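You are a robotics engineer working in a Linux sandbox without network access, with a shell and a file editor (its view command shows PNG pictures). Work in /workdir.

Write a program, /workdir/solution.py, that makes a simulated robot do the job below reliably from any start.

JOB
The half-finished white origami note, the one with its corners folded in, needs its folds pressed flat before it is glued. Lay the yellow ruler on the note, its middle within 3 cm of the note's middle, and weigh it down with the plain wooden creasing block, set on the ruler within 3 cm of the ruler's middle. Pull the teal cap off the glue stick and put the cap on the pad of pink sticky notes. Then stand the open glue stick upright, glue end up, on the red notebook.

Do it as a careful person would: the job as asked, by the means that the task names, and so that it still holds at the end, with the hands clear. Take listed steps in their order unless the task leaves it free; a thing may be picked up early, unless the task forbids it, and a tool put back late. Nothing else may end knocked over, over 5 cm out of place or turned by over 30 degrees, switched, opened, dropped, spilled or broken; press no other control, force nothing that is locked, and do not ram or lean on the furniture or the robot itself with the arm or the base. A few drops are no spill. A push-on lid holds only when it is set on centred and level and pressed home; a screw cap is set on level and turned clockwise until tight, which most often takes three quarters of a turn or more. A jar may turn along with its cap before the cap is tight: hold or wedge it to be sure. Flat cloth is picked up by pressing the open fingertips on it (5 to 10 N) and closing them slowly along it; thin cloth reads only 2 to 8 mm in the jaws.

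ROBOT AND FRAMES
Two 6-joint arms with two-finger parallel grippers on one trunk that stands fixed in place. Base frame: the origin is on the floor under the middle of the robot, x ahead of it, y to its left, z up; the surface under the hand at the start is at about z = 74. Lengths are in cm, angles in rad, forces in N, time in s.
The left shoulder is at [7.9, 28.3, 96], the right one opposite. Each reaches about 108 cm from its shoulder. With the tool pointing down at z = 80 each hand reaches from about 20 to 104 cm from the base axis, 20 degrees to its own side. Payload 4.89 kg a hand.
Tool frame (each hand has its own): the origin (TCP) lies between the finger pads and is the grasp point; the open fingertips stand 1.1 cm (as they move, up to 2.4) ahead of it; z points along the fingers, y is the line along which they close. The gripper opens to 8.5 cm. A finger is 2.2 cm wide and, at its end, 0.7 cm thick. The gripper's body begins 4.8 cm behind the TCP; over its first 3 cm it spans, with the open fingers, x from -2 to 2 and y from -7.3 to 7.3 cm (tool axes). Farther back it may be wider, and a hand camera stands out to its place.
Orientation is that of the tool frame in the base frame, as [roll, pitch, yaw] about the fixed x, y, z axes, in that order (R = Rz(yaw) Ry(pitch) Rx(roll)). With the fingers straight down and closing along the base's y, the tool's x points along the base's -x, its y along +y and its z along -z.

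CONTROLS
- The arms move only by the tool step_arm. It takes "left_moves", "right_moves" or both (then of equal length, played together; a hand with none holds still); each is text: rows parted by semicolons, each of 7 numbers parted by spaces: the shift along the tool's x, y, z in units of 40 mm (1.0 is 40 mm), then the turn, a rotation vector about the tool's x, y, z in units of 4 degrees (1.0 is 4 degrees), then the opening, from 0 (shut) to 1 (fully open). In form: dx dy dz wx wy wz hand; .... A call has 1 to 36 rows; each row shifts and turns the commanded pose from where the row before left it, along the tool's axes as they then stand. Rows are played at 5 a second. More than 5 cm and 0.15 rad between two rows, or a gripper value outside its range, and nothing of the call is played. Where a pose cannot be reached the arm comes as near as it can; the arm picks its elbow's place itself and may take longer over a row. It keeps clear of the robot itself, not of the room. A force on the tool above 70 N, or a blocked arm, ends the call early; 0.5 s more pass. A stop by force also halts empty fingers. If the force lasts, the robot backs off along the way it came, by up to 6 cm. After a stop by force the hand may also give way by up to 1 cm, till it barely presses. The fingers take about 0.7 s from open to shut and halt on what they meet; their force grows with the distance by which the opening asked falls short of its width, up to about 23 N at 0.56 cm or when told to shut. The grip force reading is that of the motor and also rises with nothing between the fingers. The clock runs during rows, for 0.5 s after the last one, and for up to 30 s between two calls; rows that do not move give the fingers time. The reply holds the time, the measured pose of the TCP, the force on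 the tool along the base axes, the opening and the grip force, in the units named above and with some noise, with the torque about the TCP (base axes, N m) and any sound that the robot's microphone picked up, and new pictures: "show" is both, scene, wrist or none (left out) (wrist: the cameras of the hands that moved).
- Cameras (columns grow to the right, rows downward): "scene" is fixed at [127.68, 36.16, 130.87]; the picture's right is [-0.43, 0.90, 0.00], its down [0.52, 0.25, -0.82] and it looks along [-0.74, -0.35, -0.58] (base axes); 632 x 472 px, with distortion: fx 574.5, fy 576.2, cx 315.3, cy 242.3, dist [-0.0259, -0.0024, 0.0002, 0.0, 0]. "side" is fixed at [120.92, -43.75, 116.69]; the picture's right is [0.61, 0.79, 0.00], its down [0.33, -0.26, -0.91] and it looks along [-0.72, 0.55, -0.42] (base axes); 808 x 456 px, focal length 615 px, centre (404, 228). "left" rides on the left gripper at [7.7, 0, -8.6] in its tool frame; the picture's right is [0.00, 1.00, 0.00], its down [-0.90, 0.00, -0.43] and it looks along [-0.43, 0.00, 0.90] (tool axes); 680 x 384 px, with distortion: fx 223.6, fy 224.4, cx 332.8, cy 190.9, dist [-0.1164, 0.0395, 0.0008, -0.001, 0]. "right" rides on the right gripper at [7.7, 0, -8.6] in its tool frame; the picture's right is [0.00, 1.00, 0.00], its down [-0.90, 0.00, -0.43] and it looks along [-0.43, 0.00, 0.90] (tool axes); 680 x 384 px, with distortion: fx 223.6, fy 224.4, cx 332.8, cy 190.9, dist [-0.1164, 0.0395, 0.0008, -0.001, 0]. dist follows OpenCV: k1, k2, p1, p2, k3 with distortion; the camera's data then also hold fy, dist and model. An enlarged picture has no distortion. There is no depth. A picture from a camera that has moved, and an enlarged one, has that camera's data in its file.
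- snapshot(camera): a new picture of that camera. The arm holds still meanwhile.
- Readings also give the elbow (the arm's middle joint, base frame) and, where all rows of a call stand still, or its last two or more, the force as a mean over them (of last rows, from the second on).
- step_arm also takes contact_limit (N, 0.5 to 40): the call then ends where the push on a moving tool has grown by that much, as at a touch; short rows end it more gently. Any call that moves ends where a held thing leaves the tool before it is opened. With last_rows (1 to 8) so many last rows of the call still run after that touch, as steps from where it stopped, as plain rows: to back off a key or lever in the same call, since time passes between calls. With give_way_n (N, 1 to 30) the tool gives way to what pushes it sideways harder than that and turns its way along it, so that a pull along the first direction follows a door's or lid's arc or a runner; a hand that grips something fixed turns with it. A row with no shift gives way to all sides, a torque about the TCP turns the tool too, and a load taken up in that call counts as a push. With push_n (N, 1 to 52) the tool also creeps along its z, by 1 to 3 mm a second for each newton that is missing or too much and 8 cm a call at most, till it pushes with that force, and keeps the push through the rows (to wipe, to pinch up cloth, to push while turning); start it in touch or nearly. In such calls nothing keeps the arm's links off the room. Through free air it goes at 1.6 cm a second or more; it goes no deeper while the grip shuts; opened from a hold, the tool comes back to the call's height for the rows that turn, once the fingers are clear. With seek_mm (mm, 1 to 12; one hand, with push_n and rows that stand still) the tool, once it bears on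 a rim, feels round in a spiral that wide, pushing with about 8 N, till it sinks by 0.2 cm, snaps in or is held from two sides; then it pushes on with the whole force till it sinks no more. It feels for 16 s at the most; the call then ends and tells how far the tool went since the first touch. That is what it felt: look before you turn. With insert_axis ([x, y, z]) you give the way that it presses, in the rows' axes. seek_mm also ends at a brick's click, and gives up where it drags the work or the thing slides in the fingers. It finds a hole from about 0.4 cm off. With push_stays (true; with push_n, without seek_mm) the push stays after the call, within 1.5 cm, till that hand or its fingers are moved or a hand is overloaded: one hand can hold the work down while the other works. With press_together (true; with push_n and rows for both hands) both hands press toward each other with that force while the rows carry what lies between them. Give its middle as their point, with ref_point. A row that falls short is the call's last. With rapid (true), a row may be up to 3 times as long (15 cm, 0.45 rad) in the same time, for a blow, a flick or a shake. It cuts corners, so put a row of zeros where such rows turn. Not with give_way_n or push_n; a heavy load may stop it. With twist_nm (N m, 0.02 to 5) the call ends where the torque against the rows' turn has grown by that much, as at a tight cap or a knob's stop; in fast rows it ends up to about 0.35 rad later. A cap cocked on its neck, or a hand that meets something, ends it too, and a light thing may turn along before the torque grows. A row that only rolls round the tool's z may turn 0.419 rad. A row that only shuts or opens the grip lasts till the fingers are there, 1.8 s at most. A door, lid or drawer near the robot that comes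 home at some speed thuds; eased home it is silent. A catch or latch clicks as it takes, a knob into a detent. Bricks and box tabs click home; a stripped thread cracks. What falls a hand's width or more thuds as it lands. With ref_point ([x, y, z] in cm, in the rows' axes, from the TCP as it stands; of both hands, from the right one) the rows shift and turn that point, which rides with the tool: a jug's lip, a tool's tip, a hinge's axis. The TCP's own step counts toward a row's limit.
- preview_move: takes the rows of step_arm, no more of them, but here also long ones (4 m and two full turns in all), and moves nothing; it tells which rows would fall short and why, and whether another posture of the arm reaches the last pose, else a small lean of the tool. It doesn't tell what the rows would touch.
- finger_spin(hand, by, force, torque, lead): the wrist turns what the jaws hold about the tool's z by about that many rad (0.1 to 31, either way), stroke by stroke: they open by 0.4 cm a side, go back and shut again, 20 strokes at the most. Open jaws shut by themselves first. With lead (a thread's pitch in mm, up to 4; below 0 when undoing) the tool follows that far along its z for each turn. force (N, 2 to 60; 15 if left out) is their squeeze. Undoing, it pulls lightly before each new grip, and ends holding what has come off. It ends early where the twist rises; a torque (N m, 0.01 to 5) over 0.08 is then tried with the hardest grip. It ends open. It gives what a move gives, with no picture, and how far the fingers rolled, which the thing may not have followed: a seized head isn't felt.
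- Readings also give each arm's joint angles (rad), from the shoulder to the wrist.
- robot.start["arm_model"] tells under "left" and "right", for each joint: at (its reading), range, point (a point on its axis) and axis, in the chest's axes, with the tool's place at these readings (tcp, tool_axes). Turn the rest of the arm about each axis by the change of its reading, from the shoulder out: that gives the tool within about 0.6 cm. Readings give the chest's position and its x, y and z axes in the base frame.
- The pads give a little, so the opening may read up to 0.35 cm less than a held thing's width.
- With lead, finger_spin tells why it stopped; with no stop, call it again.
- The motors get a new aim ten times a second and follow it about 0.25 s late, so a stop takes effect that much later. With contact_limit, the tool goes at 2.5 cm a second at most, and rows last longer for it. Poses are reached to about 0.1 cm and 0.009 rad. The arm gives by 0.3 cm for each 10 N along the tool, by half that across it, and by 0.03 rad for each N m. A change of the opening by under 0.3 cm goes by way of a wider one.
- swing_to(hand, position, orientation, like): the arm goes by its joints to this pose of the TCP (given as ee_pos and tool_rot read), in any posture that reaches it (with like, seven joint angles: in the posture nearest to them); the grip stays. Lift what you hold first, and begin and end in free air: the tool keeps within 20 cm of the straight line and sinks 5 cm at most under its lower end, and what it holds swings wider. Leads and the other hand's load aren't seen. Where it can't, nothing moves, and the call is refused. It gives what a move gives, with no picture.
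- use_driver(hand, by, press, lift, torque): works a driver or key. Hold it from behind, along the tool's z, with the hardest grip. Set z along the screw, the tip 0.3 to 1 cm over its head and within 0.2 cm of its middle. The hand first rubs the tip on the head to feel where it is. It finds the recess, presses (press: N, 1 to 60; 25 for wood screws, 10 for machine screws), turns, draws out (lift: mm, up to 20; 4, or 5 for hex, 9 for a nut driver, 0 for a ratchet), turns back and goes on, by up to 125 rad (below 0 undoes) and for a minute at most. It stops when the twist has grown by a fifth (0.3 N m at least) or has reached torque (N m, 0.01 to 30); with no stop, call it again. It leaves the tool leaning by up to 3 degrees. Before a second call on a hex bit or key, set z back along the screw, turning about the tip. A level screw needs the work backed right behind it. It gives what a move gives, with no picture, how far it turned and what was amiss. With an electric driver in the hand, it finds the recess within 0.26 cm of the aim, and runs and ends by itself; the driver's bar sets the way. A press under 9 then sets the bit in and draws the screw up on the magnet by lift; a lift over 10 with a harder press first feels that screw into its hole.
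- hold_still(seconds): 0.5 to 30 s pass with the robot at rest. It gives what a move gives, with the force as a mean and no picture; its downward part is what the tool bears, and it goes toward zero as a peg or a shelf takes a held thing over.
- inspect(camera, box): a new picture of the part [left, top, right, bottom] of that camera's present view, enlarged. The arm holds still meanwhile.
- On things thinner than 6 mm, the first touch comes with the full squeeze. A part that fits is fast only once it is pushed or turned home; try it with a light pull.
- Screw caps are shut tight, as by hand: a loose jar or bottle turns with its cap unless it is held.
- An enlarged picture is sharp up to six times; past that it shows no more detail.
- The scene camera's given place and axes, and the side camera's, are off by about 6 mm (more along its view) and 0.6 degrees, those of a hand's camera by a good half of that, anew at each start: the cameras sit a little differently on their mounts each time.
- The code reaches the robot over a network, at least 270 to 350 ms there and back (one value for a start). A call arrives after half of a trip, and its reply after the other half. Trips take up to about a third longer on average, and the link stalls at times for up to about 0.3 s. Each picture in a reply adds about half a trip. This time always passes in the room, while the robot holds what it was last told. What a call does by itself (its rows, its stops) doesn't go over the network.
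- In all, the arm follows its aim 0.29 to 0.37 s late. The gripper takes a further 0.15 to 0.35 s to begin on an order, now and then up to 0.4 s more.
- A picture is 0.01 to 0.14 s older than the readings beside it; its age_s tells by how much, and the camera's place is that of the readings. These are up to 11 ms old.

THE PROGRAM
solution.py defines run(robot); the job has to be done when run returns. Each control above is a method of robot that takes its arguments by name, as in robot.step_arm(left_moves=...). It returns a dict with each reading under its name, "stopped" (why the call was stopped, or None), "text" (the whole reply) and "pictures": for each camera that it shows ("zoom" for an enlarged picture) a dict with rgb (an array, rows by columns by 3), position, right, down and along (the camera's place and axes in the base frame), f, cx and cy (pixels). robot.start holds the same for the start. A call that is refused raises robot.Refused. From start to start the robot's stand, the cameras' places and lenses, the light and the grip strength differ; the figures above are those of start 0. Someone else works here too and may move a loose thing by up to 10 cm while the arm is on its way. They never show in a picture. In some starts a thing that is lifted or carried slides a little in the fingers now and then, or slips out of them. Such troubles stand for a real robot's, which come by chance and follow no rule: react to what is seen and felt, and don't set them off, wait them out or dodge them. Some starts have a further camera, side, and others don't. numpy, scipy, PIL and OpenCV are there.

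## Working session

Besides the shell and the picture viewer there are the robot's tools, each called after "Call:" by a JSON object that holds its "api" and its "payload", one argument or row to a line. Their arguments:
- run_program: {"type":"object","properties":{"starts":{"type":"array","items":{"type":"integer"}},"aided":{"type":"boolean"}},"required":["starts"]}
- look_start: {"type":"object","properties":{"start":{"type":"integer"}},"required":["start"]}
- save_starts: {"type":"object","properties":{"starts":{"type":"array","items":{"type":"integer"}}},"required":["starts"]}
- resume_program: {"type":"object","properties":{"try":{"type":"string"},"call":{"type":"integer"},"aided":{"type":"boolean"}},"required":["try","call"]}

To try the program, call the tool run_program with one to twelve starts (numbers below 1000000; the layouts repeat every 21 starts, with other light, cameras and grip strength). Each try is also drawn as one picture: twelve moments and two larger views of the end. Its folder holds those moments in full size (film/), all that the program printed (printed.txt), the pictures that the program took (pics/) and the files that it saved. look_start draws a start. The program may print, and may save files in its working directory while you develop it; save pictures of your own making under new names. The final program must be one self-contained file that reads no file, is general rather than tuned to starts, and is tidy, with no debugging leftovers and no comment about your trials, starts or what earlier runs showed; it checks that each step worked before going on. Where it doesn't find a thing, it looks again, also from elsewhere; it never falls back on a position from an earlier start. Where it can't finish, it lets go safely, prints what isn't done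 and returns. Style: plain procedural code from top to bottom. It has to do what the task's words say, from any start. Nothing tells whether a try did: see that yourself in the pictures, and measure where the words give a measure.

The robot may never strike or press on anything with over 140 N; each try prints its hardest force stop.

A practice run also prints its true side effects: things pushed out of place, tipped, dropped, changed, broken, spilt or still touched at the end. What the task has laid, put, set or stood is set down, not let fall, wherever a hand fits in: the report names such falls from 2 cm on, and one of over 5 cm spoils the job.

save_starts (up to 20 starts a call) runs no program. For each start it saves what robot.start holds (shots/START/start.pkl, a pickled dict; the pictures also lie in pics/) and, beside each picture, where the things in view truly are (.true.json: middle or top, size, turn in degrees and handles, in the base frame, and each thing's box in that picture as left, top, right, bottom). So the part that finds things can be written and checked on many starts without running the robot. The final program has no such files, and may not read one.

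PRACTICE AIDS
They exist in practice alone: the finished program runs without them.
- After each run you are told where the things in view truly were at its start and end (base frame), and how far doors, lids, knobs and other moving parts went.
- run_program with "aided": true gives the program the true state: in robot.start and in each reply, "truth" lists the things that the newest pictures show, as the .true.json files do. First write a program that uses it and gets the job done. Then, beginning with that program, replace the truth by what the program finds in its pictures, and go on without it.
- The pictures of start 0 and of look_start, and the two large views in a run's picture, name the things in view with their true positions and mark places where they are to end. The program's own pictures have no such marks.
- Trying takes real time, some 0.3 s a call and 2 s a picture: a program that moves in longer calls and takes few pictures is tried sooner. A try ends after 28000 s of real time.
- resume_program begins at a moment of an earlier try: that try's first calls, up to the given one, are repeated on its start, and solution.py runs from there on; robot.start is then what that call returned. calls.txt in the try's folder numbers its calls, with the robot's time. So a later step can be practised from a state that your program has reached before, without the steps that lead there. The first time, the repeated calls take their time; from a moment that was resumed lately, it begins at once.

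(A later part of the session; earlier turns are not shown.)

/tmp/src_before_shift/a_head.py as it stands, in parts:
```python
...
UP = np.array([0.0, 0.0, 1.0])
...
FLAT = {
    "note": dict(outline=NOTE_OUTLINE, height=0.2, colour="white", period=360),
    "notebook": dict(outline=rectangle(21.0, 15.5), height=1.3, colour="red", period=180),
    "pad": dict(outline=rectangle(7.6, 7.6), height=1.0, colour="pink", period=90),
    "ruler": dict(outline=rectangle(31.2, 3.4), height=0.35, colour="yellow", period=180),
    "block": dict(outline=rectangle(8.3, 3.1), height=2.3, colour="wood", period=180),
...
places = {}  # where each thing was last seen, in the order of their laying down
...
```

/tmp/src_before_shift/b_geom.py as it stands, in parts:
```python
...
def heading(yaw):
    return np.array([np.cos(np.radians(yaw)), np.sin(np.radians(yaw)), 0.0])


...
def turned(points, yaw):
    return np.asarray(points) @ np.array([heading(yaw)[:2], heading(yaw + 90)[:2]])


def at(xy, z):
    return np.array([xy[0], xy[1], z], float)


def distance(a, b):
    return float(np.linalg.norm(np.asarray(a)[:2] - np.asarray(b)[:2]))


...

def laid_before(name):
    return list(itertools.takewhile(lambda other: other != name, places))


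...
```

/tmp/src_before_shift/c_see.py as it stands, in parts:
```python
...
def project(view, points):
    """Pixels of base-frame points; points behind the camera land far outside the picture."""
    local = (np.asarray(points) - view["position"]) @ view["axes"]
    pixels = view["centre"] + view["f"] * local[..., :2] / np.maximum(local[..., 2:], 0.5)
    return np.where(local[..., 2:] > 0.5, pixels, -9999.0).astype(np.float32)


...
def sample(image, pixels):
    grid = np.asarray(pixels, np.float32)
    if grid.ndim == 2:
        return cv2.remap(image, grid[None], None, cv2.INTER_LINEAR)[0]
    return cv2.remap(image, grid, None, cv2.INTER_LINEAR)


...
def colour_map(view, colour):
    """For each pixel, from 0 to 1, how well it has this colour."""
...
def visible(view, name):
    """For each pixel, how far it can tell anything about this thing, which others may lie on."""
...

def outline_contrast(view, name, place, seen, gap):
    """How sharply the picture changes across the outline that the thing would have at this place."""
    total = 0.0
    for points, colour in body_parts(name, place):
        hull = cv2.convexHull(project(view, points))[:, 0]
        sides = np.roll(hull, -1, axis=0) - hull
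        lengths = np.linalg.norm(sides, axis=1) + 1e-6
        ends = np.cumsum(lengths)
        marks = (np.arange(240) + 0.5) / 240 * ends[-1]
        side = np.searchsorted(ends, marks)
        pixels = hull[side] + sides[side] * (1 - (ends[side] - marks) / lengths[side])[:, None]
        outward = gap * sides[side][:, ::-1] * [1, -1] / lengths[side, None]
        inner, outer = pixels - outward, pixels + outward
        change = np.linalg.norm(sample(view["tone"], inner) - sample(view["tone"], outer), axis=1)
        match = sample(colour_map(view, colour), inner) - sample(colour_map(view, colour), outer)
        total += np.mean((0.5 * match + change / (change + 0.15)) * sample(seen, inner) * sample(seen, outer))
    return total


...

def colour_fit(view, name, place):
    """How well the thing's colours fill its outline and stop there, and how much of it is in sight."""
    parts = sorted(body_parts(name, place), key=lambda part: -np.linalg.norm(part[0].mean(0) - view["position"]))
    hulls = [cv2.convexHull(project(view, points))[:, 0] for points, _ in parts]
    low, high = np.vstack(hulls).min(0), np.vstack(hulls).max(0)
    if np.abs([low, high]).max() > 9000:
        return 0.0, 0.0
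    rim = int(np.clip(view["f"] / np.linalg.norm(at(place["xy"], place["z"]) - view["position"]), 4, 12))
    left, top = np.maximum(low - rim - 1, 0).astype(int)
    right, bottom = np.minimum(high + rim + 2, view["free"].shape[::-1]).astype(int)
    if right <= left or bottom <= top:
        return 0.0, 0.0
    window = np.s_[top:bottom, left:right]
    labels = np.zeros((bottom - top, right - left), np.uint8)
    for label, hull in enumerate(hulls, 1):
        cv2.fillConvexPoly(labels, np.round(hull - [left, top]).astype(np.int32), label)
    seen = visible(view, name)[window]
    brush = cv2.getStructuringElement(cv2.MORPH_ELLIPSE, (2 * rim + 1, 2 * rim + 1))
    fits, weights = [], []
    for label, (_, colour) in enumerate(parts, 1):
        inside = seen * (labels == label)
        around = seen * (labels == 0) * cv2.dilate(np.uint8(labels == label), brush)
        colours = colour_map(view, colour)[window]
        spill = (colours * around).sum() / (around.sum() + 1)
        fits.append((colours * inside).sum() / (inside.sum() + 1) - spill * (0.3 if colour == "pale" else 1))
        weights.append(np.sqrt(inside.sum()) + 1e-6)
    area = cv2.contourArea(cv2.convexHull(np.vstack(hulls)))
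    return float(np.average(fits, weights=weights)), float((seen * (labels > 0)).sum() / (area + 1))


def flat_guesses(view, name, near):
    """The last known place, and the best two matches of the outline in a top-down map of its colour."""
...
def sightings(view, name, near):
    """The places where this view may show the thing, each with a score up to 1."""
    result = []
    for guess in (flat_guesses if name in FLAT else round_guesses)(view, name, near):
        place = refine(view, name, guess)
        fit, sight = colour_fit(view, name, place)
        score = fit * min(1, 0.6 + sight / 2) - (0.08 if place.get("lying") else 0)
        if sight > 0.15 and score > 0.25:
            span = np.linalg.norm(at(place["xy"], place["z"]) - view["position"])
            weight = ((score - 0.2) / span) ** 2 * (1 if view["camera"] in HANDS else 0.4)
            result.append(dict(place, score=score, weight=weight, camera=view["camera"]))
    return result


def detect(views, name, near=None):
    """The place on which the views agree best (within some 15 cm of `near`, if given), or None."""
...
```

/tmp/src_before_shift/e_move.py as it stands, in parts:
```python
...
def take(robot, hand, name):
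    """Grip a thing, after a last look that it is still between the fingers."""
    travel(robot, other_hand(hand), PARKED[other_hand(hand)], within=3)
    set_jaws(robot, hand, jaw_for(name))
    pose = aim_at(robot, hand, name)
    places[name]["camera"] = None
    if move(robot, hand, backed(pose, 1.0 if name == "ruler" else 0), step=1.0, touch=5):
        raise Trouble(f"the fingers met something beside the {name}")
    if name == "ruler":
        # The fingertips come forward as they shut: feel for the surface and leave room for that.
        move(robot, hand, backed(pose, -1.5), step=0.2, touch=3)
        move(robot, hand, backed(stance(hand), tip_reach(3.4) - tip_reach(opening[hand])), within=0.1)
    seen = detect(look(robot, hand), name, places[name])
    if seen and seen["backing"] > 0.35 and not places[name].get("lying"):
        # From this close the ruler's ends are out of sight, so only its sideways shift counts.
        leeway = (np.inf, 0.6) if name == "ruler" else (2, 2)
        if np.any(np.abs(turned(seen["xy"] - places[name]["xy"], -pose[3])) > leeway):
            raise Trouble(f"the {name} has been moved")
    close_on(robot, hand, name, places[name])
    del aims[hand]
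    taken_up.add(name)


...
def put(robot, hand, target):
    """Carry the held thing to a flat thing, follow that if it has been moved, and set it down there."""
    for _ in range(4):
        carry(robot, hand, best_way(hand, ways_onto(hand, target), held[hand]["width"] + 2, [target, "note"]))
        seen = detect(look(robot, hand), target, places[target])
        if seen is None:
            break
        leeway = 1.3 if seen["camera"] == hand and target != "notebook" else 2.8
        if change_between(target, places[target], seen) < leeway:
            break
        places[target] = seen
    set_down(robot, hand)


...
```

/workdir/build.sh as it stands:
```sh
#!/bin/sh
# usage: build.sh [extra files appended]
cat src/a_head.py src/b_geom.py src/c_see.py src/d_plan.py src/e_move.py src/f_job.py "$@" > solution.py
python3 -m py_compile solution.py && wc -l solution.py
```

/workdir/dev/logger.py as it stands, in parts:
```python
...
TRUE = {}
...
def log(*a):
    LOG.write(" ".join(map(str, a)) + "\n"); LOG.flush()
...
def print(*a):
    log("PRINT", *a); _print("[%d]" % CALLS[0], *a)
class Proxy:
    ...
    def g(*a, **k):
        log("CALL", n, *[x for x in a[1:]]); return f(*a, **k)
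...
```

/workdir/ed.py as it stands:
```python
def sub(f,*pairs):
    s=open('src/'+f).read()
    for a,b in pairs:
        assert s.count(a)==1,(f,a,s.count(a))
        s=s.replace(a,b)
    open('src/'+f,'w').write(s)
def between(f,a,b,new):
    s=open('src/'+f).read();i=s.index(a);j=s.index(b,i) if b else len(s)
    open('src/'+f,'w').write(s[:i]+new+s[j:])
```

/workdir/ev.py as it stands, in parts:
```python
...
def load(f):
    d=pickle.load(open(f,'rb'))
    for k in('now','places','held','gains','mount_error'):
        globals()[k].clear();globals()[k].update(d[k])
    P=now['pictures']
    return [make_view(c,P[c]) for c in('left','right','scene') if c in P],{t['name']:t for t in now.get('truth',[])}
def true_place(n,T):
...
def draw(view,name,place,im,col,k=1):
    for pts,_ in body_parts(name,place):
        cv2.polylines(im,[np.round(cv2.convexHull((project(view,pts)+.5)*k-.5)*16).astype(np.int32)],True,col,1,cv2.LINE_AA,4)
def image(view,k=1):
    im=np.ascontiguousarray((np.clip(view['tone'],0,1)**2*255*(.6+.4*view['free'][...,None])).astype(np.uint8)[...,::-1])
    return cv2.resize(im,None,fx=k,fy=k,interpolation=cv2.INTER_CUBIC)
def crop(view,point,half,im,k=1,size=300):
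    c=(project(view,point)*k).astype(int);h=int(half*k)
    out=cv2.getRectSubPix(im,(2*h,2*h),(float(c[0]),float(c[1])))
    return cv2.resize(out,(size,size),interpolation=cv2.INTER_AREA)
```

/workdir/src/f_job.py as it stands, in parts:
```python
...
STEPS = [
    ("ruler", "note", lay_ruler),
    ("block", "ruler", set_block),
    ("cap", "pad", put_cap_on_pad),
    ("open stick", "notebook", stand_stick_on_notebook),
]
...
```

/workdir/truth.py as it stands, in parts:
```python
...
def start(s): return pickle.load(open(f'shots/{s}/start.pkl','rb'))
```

View /workdir/runs/015_start30/film.png

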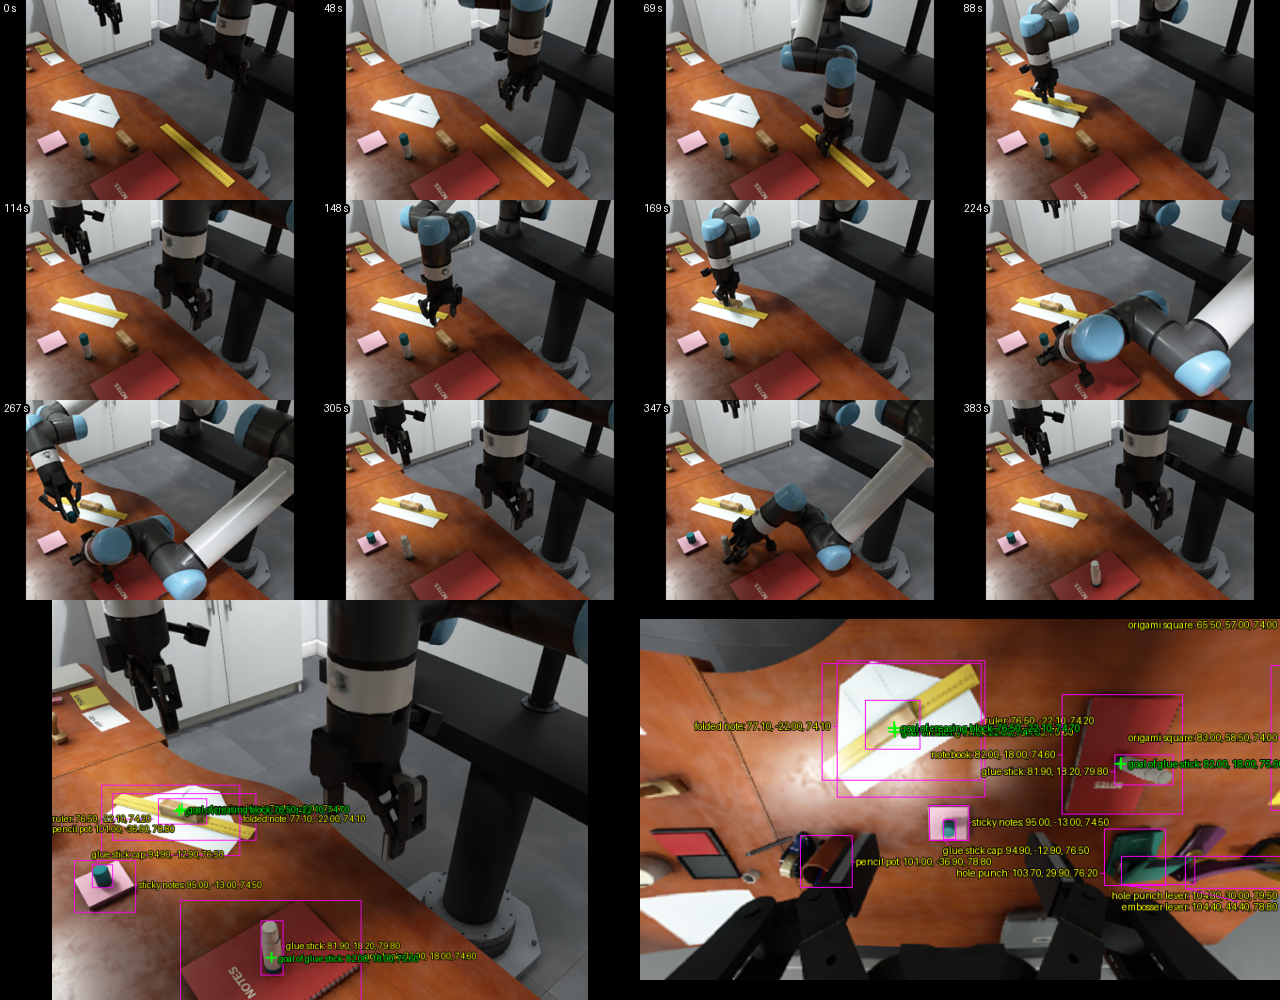

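```bash
cd /workdir && sed -n 36,46p runs/014_start30/calls.txt | cut -c1-150; cat > dev/resume.py <<'EOF'


# ---- development: fill in what a resumed start lacks
_run2 = run
def run(robot):
    old = pickle.load(open("/workdir/runs/014_start30/look042.pkl", "rb"))["now"]
    for k in old:
        if k not in robot.start:
            log("missing", k); robot.start[k] = old[k]
    del STEPS[2:]
    _run2(robot)
EOF
./build.sh dev/logger.py dev/resume.py
```

```text
36 158.3 s step_arm
37 159.5 s step_arm
38 163.4 s step_arm
39 165.0 s step_arm
40 169.2 s step_arm
41 172.7 s step_arm
42 174.8 s step_arm
43 199.4 s step_arm
44 201.3 s step_arm
45 205.7 s step_arm
46 206.9 s step_arm
1142 solution.py
```

Call:
{"api": "resume_program", "payload": {
  "try": "014_start30",
  "call": 42,
  "aided": true
}}

```text
start 30: the program ran to its end; ended at 278 s after 28 calls; force stops 0; side effects: none; picture: runs/016_start30/film.png
truly, at the start (base frame, cm): ruler middle [60.5, 18.9, 74.1], turned -90.0 degrees; folded note middle [77.1, -22.0, 74.4]; creasing block middle [75.0, 2.0, 75.2], turned -90.0 degrees; glue stick middle [88.0, 0.0, 78.5], turned -90.0 degrees; notebook middle [82.0, 18.0, 74.6], turned -90.0 degrees; glue stick cap middle [88.0, 0.0, 82.2], turned -90.0 degrees; sticky notes middle [95.0, -13.0, 74.5], turned -90.0 degrees
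truly, at the end (base frame, cm): ruler middle [76.7, -22.0, 74.2], turned -60.0 degrees; folded note middle [77.1, -22.0, 74.1]; creasing block middle [75.1, -19.6, 75.6], turned -59.0 degrees; glue stick middle [88.0, 0.0, 78.5], turned -90.0 degrees; notebook middle [82.0, 18.0, 74.6], turned -90.0 degrees; glue stick cap middle [88.0, 0.0, 82.2], turned -90.0 degrees; sticky notes middle [95.0, -13.0, 74.5], turned -90.0 degrees; hole punch lever middle [104.8, 30.0, 79.5], turned to -0.0 degrees (shut 0.0, open 27.0); pencil middle [102.9, -36.1, 82.7], turned -89.0 degrees; colored pencil middle [102.9, -37.7, 82.7], turned -91.0 degrees; pencil pot middle [101.0, -36.9, 78.8], turned -90.0 degrees; hole punch middle [103.7, 29.9, 76.2], turned -84.0 degrees; embosser lever middle [104.4, 44.4, 78.8], turned to -0.0 degrees (shut 0.0, open 18.0); origami square middle [65.5, 57.0, 74.0]; origami square middle [83.0, 58.5, 74.0]; star embosser middle [104.0, 44.5, 75.7], turned -98.0 degrees
truly, parts that move: hole punch lever turns from 0 (shut) to 27 (open) degrees: -0 at the start, -0 to -0 on the way, -0 at the end; embosser lever turns from 0 (shut) to 18 (open) degrees: -0 at the start, -0 to -0 on the way, -0 at the end
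[28] All done.
```

```bash
cd /workdir && cut -c1-200 runs/016_start30/log.txt
```

```text
missing stopped in row 10 (right hand)
missing stopped in row 15 (right hand)
  1 t173.1 L1 [ 74.47  26.28 101.88  -0.02   0.  ] w8.51 F[-0.2, -0.4, -0.8] R1 [ 80.13 -11.88 102.35   0.26  -0.  ] w8.52 F[-0.5, 0.0, 0.4] both  
CALL survey
  2 t176.2 L1 [ 74.47  26.29 101.88  -0.02   0.  ] w8.51 F[0.1, 0.6, 0.1] R1 [ 80.13 -11.88 102.35   0.26  -0.  ] w8.52 F[-0.3, -0.2, 0.2] both  
DET 2 note glob [ 76.52 -22.2 ] z74.0 yaw 121  right s0.64 b1.27 TRUE [ 76.64 -22.27  74.1 ] yaw None tilt None err 0.14 20.5s
DET 2 notebook glob [81.8  17.77] z74.0 yaw 0  left s0.90 b1.91 TRUE [82.  18.  74.6] yaw -90.0 tilt 0 err 0.30 8.4s
DET 2 pad glob [ 94.87 -12.85] z74.0 yaw -0  right s0.87 b1.70 TRUE [ 95.  -13.   74.5] yaw -90.0 tilt 0 err 0.19 2.3s
DET 2 ruler glob [ 76.58 -21.98] z74.2 yaw 120  right s0.80 b1.82 TRUE [ 76.6 -22.   74.2] yaw -59.0 tilt 0 err 0.03 11.1s
DET 2 block glob [82.82 -0.41] z74.0 yaw 90  right s0.74 b1.23 TRUE [83.  -0.3 75.2] yaw -90.0 tilt 0 err 0.21 3.2s
DET 2 capped stick glob [87.69  0.  ] z74.0 yaw 0  right s0.72 b1.39 TRUE [88.   0.  78.5] yaw -90.0 tilt 0 err 0.31 2.6s
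CALL take right block
  3 t209.4 L8 [ 59.83  51.85 102.18  -0.02   0.06] w8.51 F[1.3, 0.1, -0.2]   
  4 t211.4 R2 [ 80.13 -11.86 102.34   0.26  -0.  ] w6.07 F[-0.2, -0.3, -0.6]   
  5 t215.9 R16 [82.8  -9.08 94.77 89.67 20.  ] w6.07 F[0.6, 0.9, 0.6]   
  6 t217.1 R1 [82.65 -8.95 91.   89.56 20.11] w6.07 F[-1.1, 0.2, -0.2]   
  7 t218.3 R1 [82.66 -8.97 90.98 89.56 20.  ] w6.07 F[0.6, 0.8, -0.1] both  
DET 7 block near [83.19 -0.58] z74.0 yaw 89  right s0.75 b0.86 TRUE [83.  -0.3 75.2] yaw -90.0 tilt 0 err 0.34 0.6s
  8 t221.1 R2 [83.03 -7.17 85.2  89.22 20.  ] w6.07 F[-0.3, 0.5, -0.5]   
  9 t222.3 R1 [83.05 -7.19 85.2  89.22 20.  ] w6.07 F[0.1, -0.6, 0.7] both  
DET 9 block near [83.1  -0.54] z74.0 yaw 90  right s0.69 b0.77 TRUE [83.  -0.3 75.2] yaw -90.0 tilt 0 err 0.26 0.7s
  10 t228.5 R9 [83.16 -4.36 77.1  90.27 19.88] w6.07 F[-0.1, -0.1, -1.1]  5 
  11 t229.7 R1 [83.22 -4.14 76.8  89.78 20.28] w6.07 F[-0.2, -0.4, 0.9]  5 
  12 t230.9 R1 [83.22 -4.15 76.81 89.75 20.28] w6.07 F[1.1, 0.1, 0.8] both  
DET 12 block near [82.93  1.42] z74.0 yaw 91  right s0.53 b0.57 TRUE [83.  -0.3 75.2] yaw -90.0 tilt 0 err 1.72 0.8s
  13 t234.9 R6 [83.22 -4.14 76.9  89.78 20.28] w3.26 F[-0.2, 0.3, 2.2]   
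CALL carry right (np.float64(1.7708751020125035), array([ 78.4 , -25.07,  77.47, 120.44,  20.  ]))
  14 t236.8 R3 [83.26 -4.06 78.78 89.75 20.28] w3.23 F[0.8, 0.0, -0.7]   
  15 t240.8 R15 [ 78.44 -25.31  79.02 120.84  19.88] w3.23 F[-0.2, 0.6, 0.0]   
  16 t242.2 R1 [ 78.4  -25.07  78.99 120.33  19.88] w3.23 F[0.3, -0.3, -1.0]   
  17 t243.4 R1 [ 78.4  -25.07  78.99 120.33  19.88] w3.23 F[0.8, 0.7, -1.1] both  
DET 17 ruler near [ 75.36 -19.66] z74.2 yaw 120  right s0.86 b1.17 TRUE [ 76.6 -22.   74.2] yaw -59.0 tilt 0 err 2.65 2.5s
CALL carry right (np.float64(1.011611175892839), array([ 77.14, -22.78,  77.47, 119.77,  20.  ]))
  18 t248.3 R3 [ 78.51 -24.88  80.46 120.33  19.88] w3.23 F[-0.2, -1.3, -0.2]   
  19 t249.8 R2 [ 76.87 -22.72  80.51 119.77  20.28] w3.23 F[-0.7, -0.1, 0.6]   
  20 t251.0 R1 [ 77.22 -22.85  80.49 119.76  19.82] w3.23 F[0.3, 0.7, -0.8]   
  21 t252.2 R1 [ 77.23 -22.85  80.51 119.7   19.71] w3.23 F[0.3, 0.3, -0.6] both  
DET 21 ruler near [ 73.97 -17.56] z74.2 yaw 120  right s0.92 b0.72 TRUE [ 76.6 -22.   74.2] yaw -59.0 tilt 0 err 5.16 2.4s
CALL lower right
  22 t259.3 R36 [ 77.21 -22.79  77.37 119.7   19.71] w3.23 F[0.5, -1.4, 1.6]  3 stopped in row 16 (right hand): the force on the tool changed by as mu
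CALL release right
  23 t262.1 R4 [ 77.2  -22.79  77.38 119.74  19.71] w5.19 F[0.2, 0.7, 1.0]   
  24 t264.7 R8 [ 78.71 -25.55  85.84 119.7   19.71] w5.19 F[1.0, -0.4, -0.7]   
CALL survey
  25 t266.3 R3 [ 78.74 -25.61  94.98 119.79  19.82] w8.53 F[0.8, 0.4, 0.5]   
  26 t271.4 R21 [ 80.01 -11.95 101.94   0.21  -0.23] w8.53 F[-0.5, 0.3, 0.2]   
  27 t274.9 L8 [ 74.05  26.11 102.08  -0.02   0.  ] w8.51 F[0.3, 0.7, 0.2]   
  28 t277.0 L1 [ 74.05  26.11 102.08  -0.02   0.  ] w8.51 F[0.4, 0.8, -0.3] R1 [ 80.07 -11.9  101.99  -0.21  -0.23] w8.53 F[-0.8, -0.6, -0.6] both  
DET 28 note near [ 76.54 -22.22] z74.0 yaw 120  right s0.84 b1.80 TRUE [ 76.64 -22.27  74.1 ] yaw None tilt None err 0.11 7.6s
DET 28 notebook near [81.77 18.33] z74.0 yaw 0  left s0.90 b1.91 TRUE [82.  18.  74.6] yaw -90.0 tilt 0 err 0.40 3.2s
DET 28 pad near [ 94.88 -12.89] z74.0 yaw 0  right s0.90 b1.73 TRUE [ 95.  -13.   74.5] yaw -90.0 tilt 0 err 0.16 1.1s
DET 28 ruler near [ 75.8 -20.5] z74.2 yaw 120  right s0.64 b1.50 TRUE [ 76.7 -22.   74.2] yaw -60.0 tilt 0 err 1.75 4.3s
DET 28 block near [ 75.23 -19.24] z74.5 yaw 121  right s0.89 b1.66 TRUE [ 75.1 -19.6  75.6] yaw -59.0 tilt 0 err 0.38 0.9s
DET 28 capped stick near [87.67 -0.01] z74.0 yaw -3  right s0.74 b1.42 TRUE [88.   0.  78.5] yaw -90.0 tilt 0 err 0.33 3.2s
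PRINT All done.
```

View /workdir/runs/016_start30/film.png

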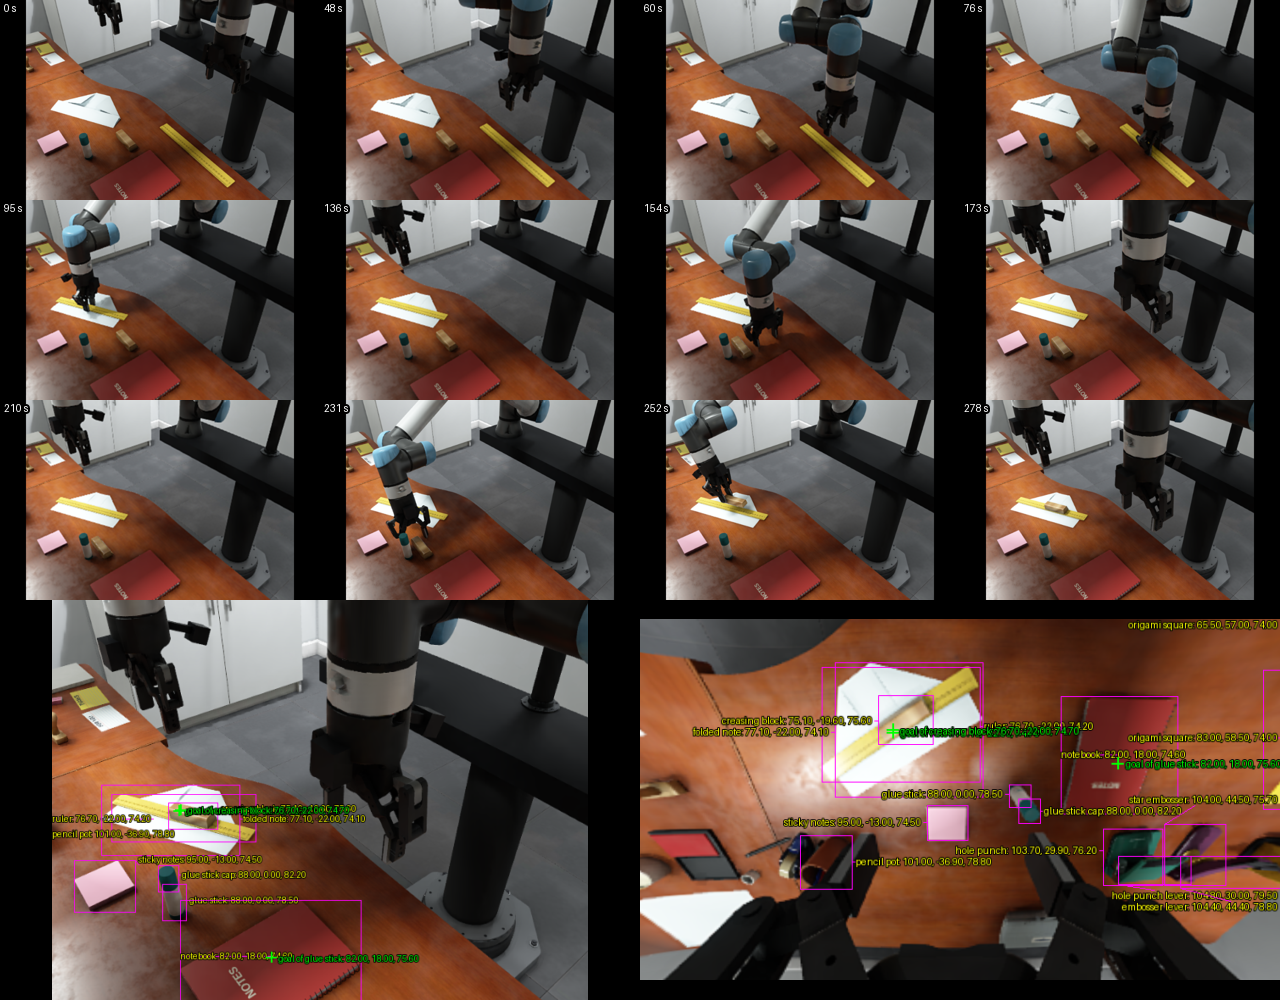

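```bash
cd /workdir && cat > /tmp/t.py <<'EOF'
import os
os.chdir('/workdir')
exec(open('ev.py').read())
rows=[]
for c in (17,28):
    views,T=load('runs/016_start30/look%03d.pkl'%c)
    tp=true_place('ruler',T); tp['z']=74.2
    print(c,'near',places['ruler']['xy'],'true',tp['xy'])
    ims=[]
    for v in views:
        im=image(v,2)
        draw(v,'ruler',tp,im,(0,255,0),2)
        print(' ',v['camera'],'truefit',colour_fit(v,'ruler',tp), [ (g['xy'],g['yaw']) for g in flat_guesses(v,'ruler',places['ruler'])])
        for s in sightings(v,'ruler',places['ruler']):
            print('    ',s['xy'],round(s['yaw']),'%.2f'%s['score'],'%.1e'%s['weight'])
            draw(v,'ruler',s,im,(255,0,0),2)
        if v['camera']!='left': ims.append(crop(v,at(tp['xy'],74),200 if c==17 and v['camera']=='right' else 130,im,2,480))
    rows.append(np.hstack(ims))
cv2.imwrite('/tmp/o.png',np.vstack(rows))
EOF
python3 /tmp/t.py
```

```text
17 near [ 76.58 -21.98] true [ 76.6 -22. ]
  right truefit (0.896512508392334, 0.45279964804649353) [(array([ 76.29, -21.87]), np.float64(121.58464926925191)), (array([ 86.29, -37.87]), np.float64(121.58464926925191)), (array([ 76.58, -21.98]), np.float64(120.44272446522056))]
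     [ 75.14 -19.65] 120 0.81 1.0e-03
     [ 75.33 -19.65] 120 0.86 1.2e-03
  scene truefit (0.08630150556564331, 0.7906531095504761) [(array([ 77.49, -20.67]), np.float64(121.58464926925191)), (array([ 76.58, -21.98]), np.float64(120.44272446522056))]
     [ 77.48 -20.77] 121 0.83 1.5e-05
     [ 77.48 -20.79] 121 0.83 1.5e-05
28 near [ 75.36 -19.66] true [ 76.7 -22. ]
  left truefit (0.7389296293258667, 0.6978781223297119) [(array([ 75.86, -20.36]), np.float64(121.58464926925191)), (array([ 84.66, -37.16]), np.float64(115.01250606550856)), (array([ 75.36, -19.66]), np.float64(119.77397276351306))]
     [ 75.99 -20.45] 120 0.77 9.2e-05
     [ 85.41 -36.61] 120 0.62 3.1e-05
     [ 76.   -20.45] 120 0.77 9.2e-05
  right truefit (0.6320136785507202, 0.7256982326507568) [(array([ 75.46, -20.36]), np.float64(121.58464926925191)), (array([ 75.36, -19.66]), np.float64(119.77397276351306))]
     [ 75.5 -20.5] 120 0.64 1.4e-04
     [ 75.13 -19.84] 120 0.64 1.4e-04
  scene truefit (0.19216272234916687, 0.7291805148124695) [(array([ 77.46, -20.76]), np.float64(121.58464926925191)), (array([ 87.46, -36.76]), np.float64(121.58464926925191)), (array([ 75.36, -19.66]), np.float64(119.77397276351306))]
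     [ 77.52 -20.78] 121 0.80 1.4e-05
     [ 86.33 -35.8 ] 120 0.40 1.3e-06
     [ 77.35 -20.47] 121 0.80 1.4e-05
```

View /tmp/o.png

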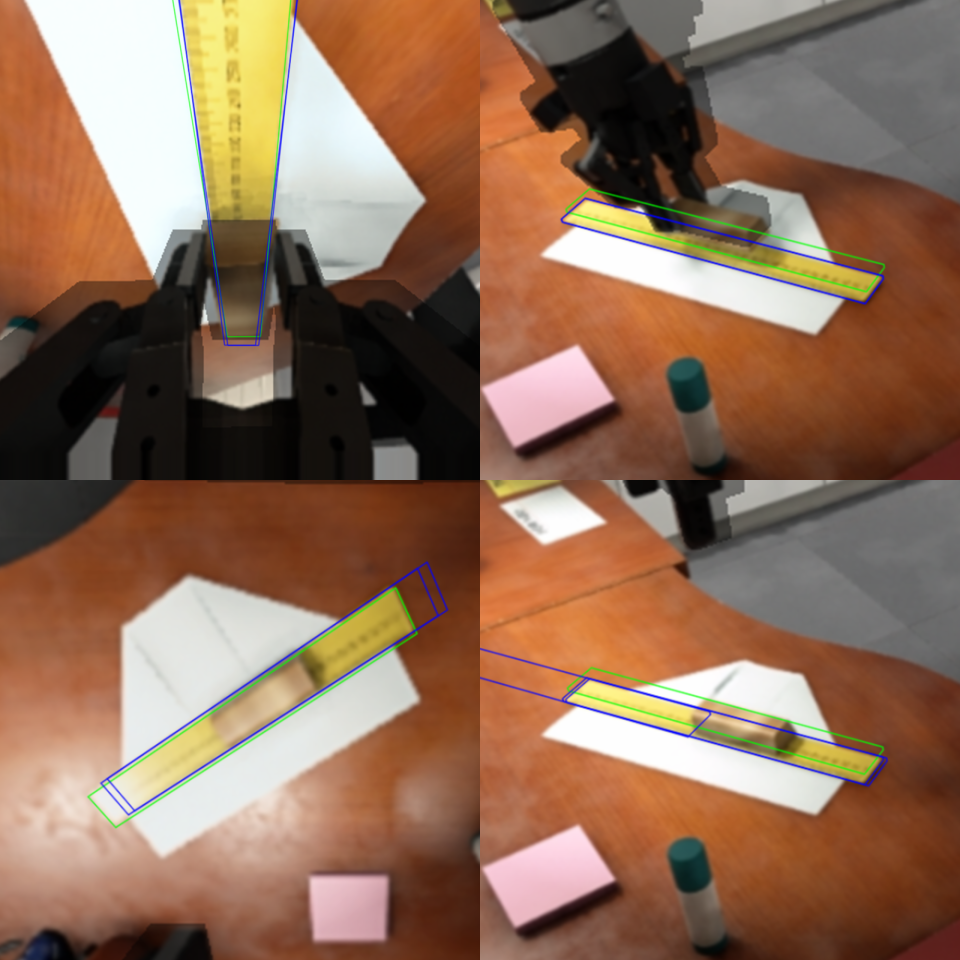

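```bash
cd /workdir && cat > /tmp/e.py <<'EOF'
import sys; sys.path.insert(0,'/workdir')
from ed import *
sub('c_see.py',
('''def outline_contrast(view, name, place, seen, gap):
''','''def edge_strength(view, colour, seen, inner, outer):
    """For pairs of pixels, how clearly a thing of this colour ends between them."""
    change = np.linalg.norm(sample(view["tone"], inner) - sample(view["tone"], outer), axis=-1)
    match = sample(colour_map(view, colour), inner) - sample(colour_map(view, colour), outer)
    return (0.5 * match + change / (change + 0.15)) * sample(seen, inner) * sample(seen, outer)


def outline_contrast(view, name, place, seen, gap):
'''),
('''        inner, outer = pixels - outward, pixels + outward
        change = np.linalg.norm(sample(view["tone"], inner) - sample(view["tone"], outer), axis=1)
        match = sample(colour_map(view, colour), inner) - sample(colour_map(view, colour), outer)
        total += np.mean((0.5 * match + change / (change + 0.15)) * sample(seen, inner) * sample(seen, outer))
    return total
''','''        total += edge_strength(view, colour, seen, pixels - outward, pixels + outward).mean()
    return total
'''),
('''def colour_fit(view, name, place):
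''','''def slide_to_ends(view, place, near):
    """Slide the ruler along itself to where its ends show or, with neither in sight, to where it was."""
    seen, half = visible(view, "ruler"), FLAT["ruler"]["outline"][:, 0].max()
    along = heading(place["yaw"]) + place["slope"] * UP
    shifts = np.linspace(-6, 6, 121)
    across = np.linspace(-1, 1, 5)[:, None] * heading(place["yaw"] + 90)
    middles = at(place["xy"], place["z"] + 0.2) + shifts[:, None, None] * along + across
    scores = np.zeros(len(shifts))
    for end, gap in itertools.product((-1, 1), (0.3, 0.8)):
        inner, outer = (project(view, middles + end * (half + step) * along) for step in (-gap, gap))
        scores += np.maximum(edge_strength(view, "yellow", seen, inner, outer).mean(1) - 0.6, 0)
    if scores.max() > 0.2:
        return dict(place, xy=place["xy"] + shifts[np.argmax(scores)] * along[:2])
    shift = (near["xy"] - place["xy"]) @ along[:2] if near else 0
    return dict(place, xy=place["xy"] + shift * along[:2]) if abs(shift) < 6 else place


def colour_fit(view, name, place):
'''),
('''        place = refine(view, name, guess)
''','''        place = refine(view, name, guess)
        if name == "ruler":
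            place = slide_to_ends(view, place, near)
'''))
sub('e_move.py',
('''        # From this close the ruler's ends are out of sight, so only its sideways shift counts.
        leeway = (np.inf, 0.6) if name == "ruler" else (2, 2)
''','''        # From this close the ends of long things are out of sight, so mainly their sideways shift counts.
        leeway = {"ruler": (np.inf, 0.6), "block": (3, 2)}.get(name, (2, 2))
'''))
EOF
python3 /tmp/e.py
cat > /tmp/rr.py <<'EOF'
import os,sys,re
os.chdir('/workdir')
exec(open('ev.py').read())
cv2.setNumThreads(1)
_s=slide_to_ends; _r=refine
cache={}
def refine(view,name,g):
    k=(view['camera'],tuple(g['xy']),g['yaw'])
    if k not in cache: cache[k]=_r(view,name,g)
    return dict(cache[k])
_fg=flat_guesses
def flat_guesses(view,name,near):
    k=(view['camera'],)
    if k not in cache: cache[k]=_fg(view,name,near)
    return cache[k]
ds=sorted(glob.glob('runs/014_start*')+glob.glob('runs/016_start*')+glob.glob('runs/007_start*')+glob.glob('runs/010_start1008'))[int(sys.argv[1])::2]
for d in ds:
    L=open(d+'/log.txt').read()
    calls=[(int(a),b) for a,b in re.findall(r'DET (\d+) ruler (near|glob)',L)]
    # skip the repeats at the end
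    last=None
    for c,kind in calls:
        try: views,T=load(d+'/look%03d.pkl'%c)
        except Exception as e: continue
        tp=true_place('ruler',T)
        if tp is None: continue
        key=(tuple(tp['xy'].round()),len(views),tuple(true_place('block',T)['xy'].round()) if 'creasing block' in T else 0)
        if key==last and len(views)==3: continue
        last=key
        cache.clear()
        near=places.get('ruler') if kind=='near' else None
        out=[]
        for f in (lambda v,p,n:p,_s):
            slide_to_ends=f
            p=detect(views,'ruler',near)
            out.append('None' if p is None else '%5.2f %5.2f b%.2f'%(*turned(p['xy']-tp['xy'],-tp['yaw']),p['backing']))
        print(d[5:],c,len(views),kind,'prior %.1f'%(turned(near['xy']-tp['xy'],-tp['yaw'])[0] if near else 0),'| old',out[0],'| new',out[1],flush=True)
EOF
(timeout 570 python3 /tmp/rr.py 0 > /tmp/rr0.txt 2>&1 & timeout 570 python3 /tmp/rr.py 1 > /tmp/rr1.txt 2>&1; wait)
python3 - <<'EOF'
import re,numpy as np
L=(open('/tmp/rr0.txt').read()+open('/tmp/rr1.txt').read()).strip().split('\n')
o=[];n=[]
for l in L:
    m=re.search(r'old\s+(\S+)\s+(\S+) b.*new\s+(\S+)\s+(\S+) b',l)
    if not m: print(l); continue
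    a,b=abs(float(m[1])),abs(float(m[3])); o.append(a); n.append(b)
    if max(a,b)>0.6: print(l)
print(len(o),np.percentile(o,[50,90,100]),np.percentile(n,[50,90,100]))
EOF
```

```text
007_start0 11 2 near prior 0.2 | old  0.65 -0.00 b1.20 | new  0.65 -0.00 b1.20
007_start0 17 2 near prior 0.7 | old -2.29  0.07 b0.68 | new  0.65  0.06 b1.04
007_start0 35 2 near prior -0.5 | old  2.12  0.23 b1.17 | new -0.49  0.24 b1.07
007_start0 54 2 near prior 0.4 | old  2.17  0.05 b0.92 | new  2.27  0.05 b0.92
007_start0 81 2 near prior -0.0 | old -0.56 -0.06 b0.92 | new  0.77 -0.06 b0.92
007_start4 15 2 near prior -8.5 | old -9.67  0.10 b0.54 | new  0.26 -0.10 b0.56
007_start4 59 2 near prior -0.1 | old -0.56 -0.05 b0.49 | new  0.64 -0.06 b0.49
007_start8 36 2 near prior 0.2 | old -3.40  0.06 b0.71 | new  0.16  0.06 b1.13
007_start8 53 2 near prior -0.2 | old  2.97  0.10 b0.70 | new -0.00 -0.25 b0.54
007_start8 71 2 near prior 0.1 | old  0.40  0.04 b1.05 | new  0.70  0.04 b1.04
007_start8 98 2 near prior -0.1 | old -0.98  0.02 b0.97 | new  0.49  0.03 b0.95
014_start20 16 2 near prior 0.5 | old -2.54  0.14 b0.68 | new  3.44  0.15 b0.96
014_start20 44 2 near prior -0.2 | old -0.63  0.06 b0.48 | new  0.67  0.06 b0.48
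014_start22 16 2 near prior 1.0 | old -0.78 -1.06 b0.54 | new  0.96  0.04 b0.98
014_start22 32 2 near prior 0.1 | old -3.14  0.08 b0.70 | new  0.08  0.08 b1.06
014_start22 44 3 near prior 0.1 | old -1.14 -0.23 b1.44 | new -0.54 -0.23 b1.44
014_start22 57 2 near prior -1.1 | old -1.34  0.11 b0.44 | new  0.78  0.09 b0.43
014_start22 64 3 near prior -1.1 | old -1.15 -0.30 b1.26 | new -0.67 -0.30 b1.27
014_start24 11 2 near prior 0.1 | old  0.68  0.19 b1.15 | new  0.71  0.19 b1.16
014_start24 16 2 near prior 0.7 | old -1.18  0.17 b1.07 | new  0.67  0.16 b1.00
014_start24 40 2 near prior 0.1 | old -0.42  0.11 b0.51 | new  1.38  0.11 b0.49
014_start26 15 2 near prior 0.5 | old -2.78 -0.05 b0.71 | new  3.20 -0.07 b1.00
014_start28 16 2 near prior -7.1 | old -9.94 -0.00 b0.61 | new -7.08 -0.01 b0.51
014_start28 40 2 near prior -0.5 | old -0.19 -0.03 b0.49 | new 17.17 -0.09 b0.43
014_start30 17 2 near prior 0.3 | old -2.75 -0.05 b1.21 | new -15.55 -0.07 b0.65
014_start30 112 2 near prior -0.0 | old -0.63  0.06 b1.04 | new -0.42  0.07 b1.03
016_start30 17 2 near prior -0.0 | old -2.64  0.14 b1.17 | new -0.04 -0.04 b1.09
016_start30 21 2 near prior -2.6 | old -5.16  0.03 b0.72 | new -2.61  0.02 b1.15
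016_start30 28 3 near prior -2.7 | old -1.75 -0.03 b1.50 | new -0.30 -0.04 b1.55
007_start14 11 2 near prior 0.1 | old  0.60  0.07 b1.25 | new  0.61  0.07 b1.26
007_start14 16 2 near prior 0.6 | old -2.80  0.10 b0.71 | new  0.60  0.08 b1.11
007_start14 89 2 near prior 0.0 | old -0.17  0.06 b0.51 | new  0.73  0.05 b0.50
007_start5 16 2 near prior 0.4 | old -4.17  0.10 b0.70 | new  0.43  0.07 b0.94
007_start5 43 2 near prior -0.4 | old  4.72  0.04 b0.70 | new -0.37  0.08 b0.94
007_start5 85 2 near prior 0.2 | old -2.32  0.08 b0.92 | new  0.43  0.06 b0.85
007_start5 152 2 near prior -0.1 | old -0.13  0.11 b0.34 | new  0.67  0.10 b0.34
010_start1008 15 2 near prior 0.3 | old  1.57 -0.08 b0.93 | new  1.27 -0.08 b0.94
010_start1008 76 2 near prior -0.4 | old  2.69 -0.05 b1.10 | new  0.83  0.76 b0.48
010_start1008 100 2 near prior -0.0 | old -0.64 -0.03 b1.01 | new -0.44 -0.03 b1.01
014_start21 16 2 near prior 0.1 | old  1.64  0.03 b1.07 | new  0.13  0.02 b1.13
014_start23 15 2 near prior 0.4 | old -0.26  0.17 b1.00 | new -1.01 -0.04 b0.43
014_start23 40 2 near prior -0.0 | old -0.48  0.20 b0.50 | new  0.82  0.19 b0.48
014_start25 17 2 near prior 0.0 | old  1.26  0.03 b1.05 | new  1.36  0.03 b1.05
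014_start25 73 2 near prior 0.0 | old  1.36 -0.01 b0.54 | new  1.36 -0.01 b0.54
014_start27 15 2 near prior 0.1 | old -4.73 -0.14 b0.68 | new  0.06 -0.16 b1.14
014_start27 41 2 near prior -0.1 | old -0.75 -0.12 b0.79 | new  0.20 -0.13 b0.78
014_start29 15 2 near prior 0.1 | old -2.68  0.15 b0.65 | new  0.15  0.14 b1.03
014_start31 9 2 near prior 0.0 | old  0.34  0.04 b1.21 | new  0.64  0.04 b1.21
014_start31 11 2 near prior 0.3 | old  0.63  0.04 b1.20 | new  0.56  0.04 b1.20
014_start31 17 2 near prior 0.6 | old -2.30  0.13 b1.20 | new  0.62  0.12 b1.08
014_start31 31 2 near prior 0.1 | old  0.49  0.03 b1.20 | new  0.61  0.02 b1.20
014_start31 33 2 near prior 0.5 | old  0.57  0.05 b1.21 | new  0.69  0.05 b1.19
014_start31 39 2 near prior 0.6 | old -0.17  0.15 b1.06 | new -0.66 -1.06 b0.49
014_start31 82 2 near prior -0.6 | old -0.64 -0.03 b1.02 | new  0.83 -0.01 b1.00
196 [0.18  2.145 9.94 ] [ 0.28   0.705 17.17 ]
```

```bash
cd /workdir && cat > /tmp/e.py <<'EOF'
import sys; sys.path.insert(0,'/workdir')
from ed import *
sub('b_geom.py',
('''def laid_before(name):
''','''def abreast(place, other):
    """The place slid along its own length till it is level with the other."""
    along = heading(place["yaw"])[:2]
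    return dict(place, xy=place["xy"] + (other["xy"] - place["xy"]) @ along * along)


def laid_before(name):
'''))
sub('c_see.py',
('''    shift = (near["xy"] - place["xy"]) @ along[:2] if near else 0
    return dict(place, xy=place["xy"] + shift * along[:2]) if abs(shift) < 6 else place
''','''    return abreast(place, near) if near and distance(place["xy"], near["xy"]) < 6 else place
'''))
sub('e_move.py',
('''        leeway = 1.3 if seen["camera"] == hand and target != "notebook" else 2.8
''','''        if target == "ruler":
            # Its ends are hidden from here, so only its sideways shift counts.
            seen = abreast(seen, places[target])
        leeway = 1.3 if seen["camera"] == hand and target != "notebook" else 2.8
'''))
EOF
python3 /tmp/e.py
cat > /tmp/pp.py <<'EOF'
# errors of all target looks in put() and of surveys, from the logs
import glob,re
for d in sorted(glob.glob('/workdir/runs/01[4-6]_start*')+glob.glob('/workdir/runs/007_start*')):
    L=open(d+'/log.txt').read().split('\n'); state=''
    for l in L:
        if l.startswith('CALL'): state=l.split()[1]
        m=re.match(r'DET (\d+) (.*?) (near|glob) (.*)',l)
        if m and m[2]!='ruler':
            e=re.search(r'err (\S+)',l)
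            if (e and float(e[1])>0.9) or 'None TRUE' in l or m[4].startswith('None'): print(d.split('/')[-1],state,l[:150])
EOF
python3 /tmp/pp.py
```

```text
007_start4 survey DET 4 notebook glob [86.82 17.09] z74.0 yaw -0  right s0.87 b1.76 TRUE [87.  18.  74.6] yaw -90.0 tilt 0 err 0.93 7.3s
007_start4 survey DET 45 notebook near [86.79 17.1 ] z74.0 yaw 0  left s0.80 b1.78 TRUE [87.  18.  74.6] yaw -90.0 tilt 0 err 0.92 2.9s
007_start4 survey DET 66 notebook near [86.78 17.09] z74.0 yaw -0  right s0.87 b1.78 TRUE [87.  18.  74.6] yaw -90.0 tilt 0 err 0.93 2.5s
007_start4 survey DET 85 notebook near [86.72 17.14] z74.0 yaw 0  left s0.81 b1.79 TRUE [87.  18.  74.6] yaw -90.0 tilt 0 err 0.91 2.2s
007_start5 survey DET 28 notebook near [86.75 22.12] z74.0 yaw -0  right s0.86 b1.62 TRUE [87.  23.  74.6] yaw -90.0 tilt 0 err 0.91 3.0s
007_start5 survey DET 65 notebook near [86.73 22.07] z74.0 yaw -0  right s0.85 b1.63 TRUE [87.  23.  74.6] yaw -90.0 tilt 0 err 0.97 3.0s
007_start5 survey DET 99 notebook near [86.76 22.09] z74.0 yaw -0  right s0.86 b1.60 TRUE [87.  23.  74.6] yaw -90.0 tilt 0 err 0.94 2.2s
014_start22 survey DET 64 block near [ 80.37 -20.01] z74.5 yaw 122  left s0.67 b0.93 TRUE [ 80.6 -21.1  75.6] yaw -59.0 tilt 0 err 1.11 1.2s
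014_start22 survey DET 86 block near [ 80.37 -20.11] z74.5 yaw 123  left s0.71 b1.10 TRUE [ 80.6 -21.1  75.6] yaw -59.0 tilt 0 err 1.01 1.2s
014_start22 survey DET 117 block near [ 80.39 -20.04] z74.5 yaw 123  left s0.72 b1.04 TRUE [ 80.6 -21.1  75.6] yaw -59.0 tilt 0 err 1.08 1.3s
014_start22 survey DET 138 block near [ 80.38 -20.05] z74.5 yaw 122  left s0.67 b0.99 TRUE [ 80.6 -21.1  75.6] yaw -59.0 tilt 0 err 1.07 1.2s
014_start23 carry DET 112 notebook near [87.19 25.16] z74.0 yaw 180  scene s0.87 b0.54 TRUE [87.  23.  74.6] yaw -90.0 tilt 0 err 2.17 1.7s
014_start24 survey DET 4 notebook glob [81.86 16.91] z74.0 yaw -0  right s0.85 b1.63 TRUE [82.  18.  74.6] yaw -90.0 tilt 0 err 1.10 8.8s
014_start24 survey DET 27 notebook near [81.87 16.89] z74.0 yaw -0  right s0.84 b1.63 TRUE [82.  18.  74.6] yaw -90.0 tilt 0 err 1.12 3.5s
014_start24 survey DET 47 notebook near [81.88 16.96] z74.0 yaw -0  right s0.84 b1.64 TRUE [82.  18.  74.6] yaw -90.0 tilt 0 err 1.05 3.2s
014_start24 carry DET 67 pad near None TRUE [ 95.  -13.   74.5] yaw -90.0 tilt 0 0.6s
014_start24 survey DET 77 notebook near [81.9  16.99] z74.0 yaw -0  right s0.84 b1.65 TRUE [82.  18.  74.6] yaw -90.0 tilt 0 err 1.02 3.0s
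014_start24 survey DET 99 notebook near [81.89 16.98] z74.0 yaw -0  right s0.78 b1.49 TRUE [82.  18.  74.6] yaw -90.0 tilt 0 err 1.03 3.3s
014_start25 take DET 50 block near [85.9   1.49] z74.0 yaw 90  right s0.62 b0.74 TRUE [85.7 -0.2 75.2] yaw -90.0 tilt 0 err 1.70 0.9s
014_start25 take DET 69 block near [86.56  1.54] z74.0 yaw 87  right s0.35 b0.48 TRUE [85.7 -0.2 75.2] yaw -90.0 tilt 0 err 1.94 1.0s
014_start26 survey DET 26 notebook near [86.77 22.1 ] z74.0 yaw 1  left s0.84 b1.78 TRUE [87.  23.  74.6] yaw -90.0 tilt 0 err 0.93 3.3s
014_start26 survey DET 47 notebook near [86.73 22.08] z74.0 yaw 1  left s0.84 b1.77 TRUE [87.  23.  74.6] yaw -90.0 tilt 0 err 0.96 3.3s
014_start26 survey DET 117 notebook near [86.77 22.09] z74.0 yaw 1  left s0.79 b1.62 TRUE [87.  23.  74.6] yaw -90.0 tilt 0 err 0.93 3.2s
014_start28 carry DET 137 notebook near [86.08 19.86] z74.0 yaw 1  scene s0.88 b0.54 TRUE [87.  18.  74.6] yaw -90.0 tilt 0 err 2.07 2.3s
014_start29 survey DET 83 pad near None TRUE [100.   -8.   74.5] yaw -90.0 tilt 0 1.0s
014_start29 survey DET 83 pad glob None TRUE [100.   -8.   74.5] yaw -90.0 tilt 0 2.0s
014_start31 take DET 60 block near None TRUE [73.7  2.2 75.2] yaw -92.0 tilt 0 0.6s
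016_start30 take DET 12 block near [82.93  1.42] z74.0 yaw 91  right s0.53 b0.57 TRUE [83.  -0.3 75.2] yaw -90.0 tilt 0 err 1.72 0.8s
```

```bash
cd /workdir && ./build.sh dev/logger.py dev/resume.py
```

```text
1173 solution.py
```

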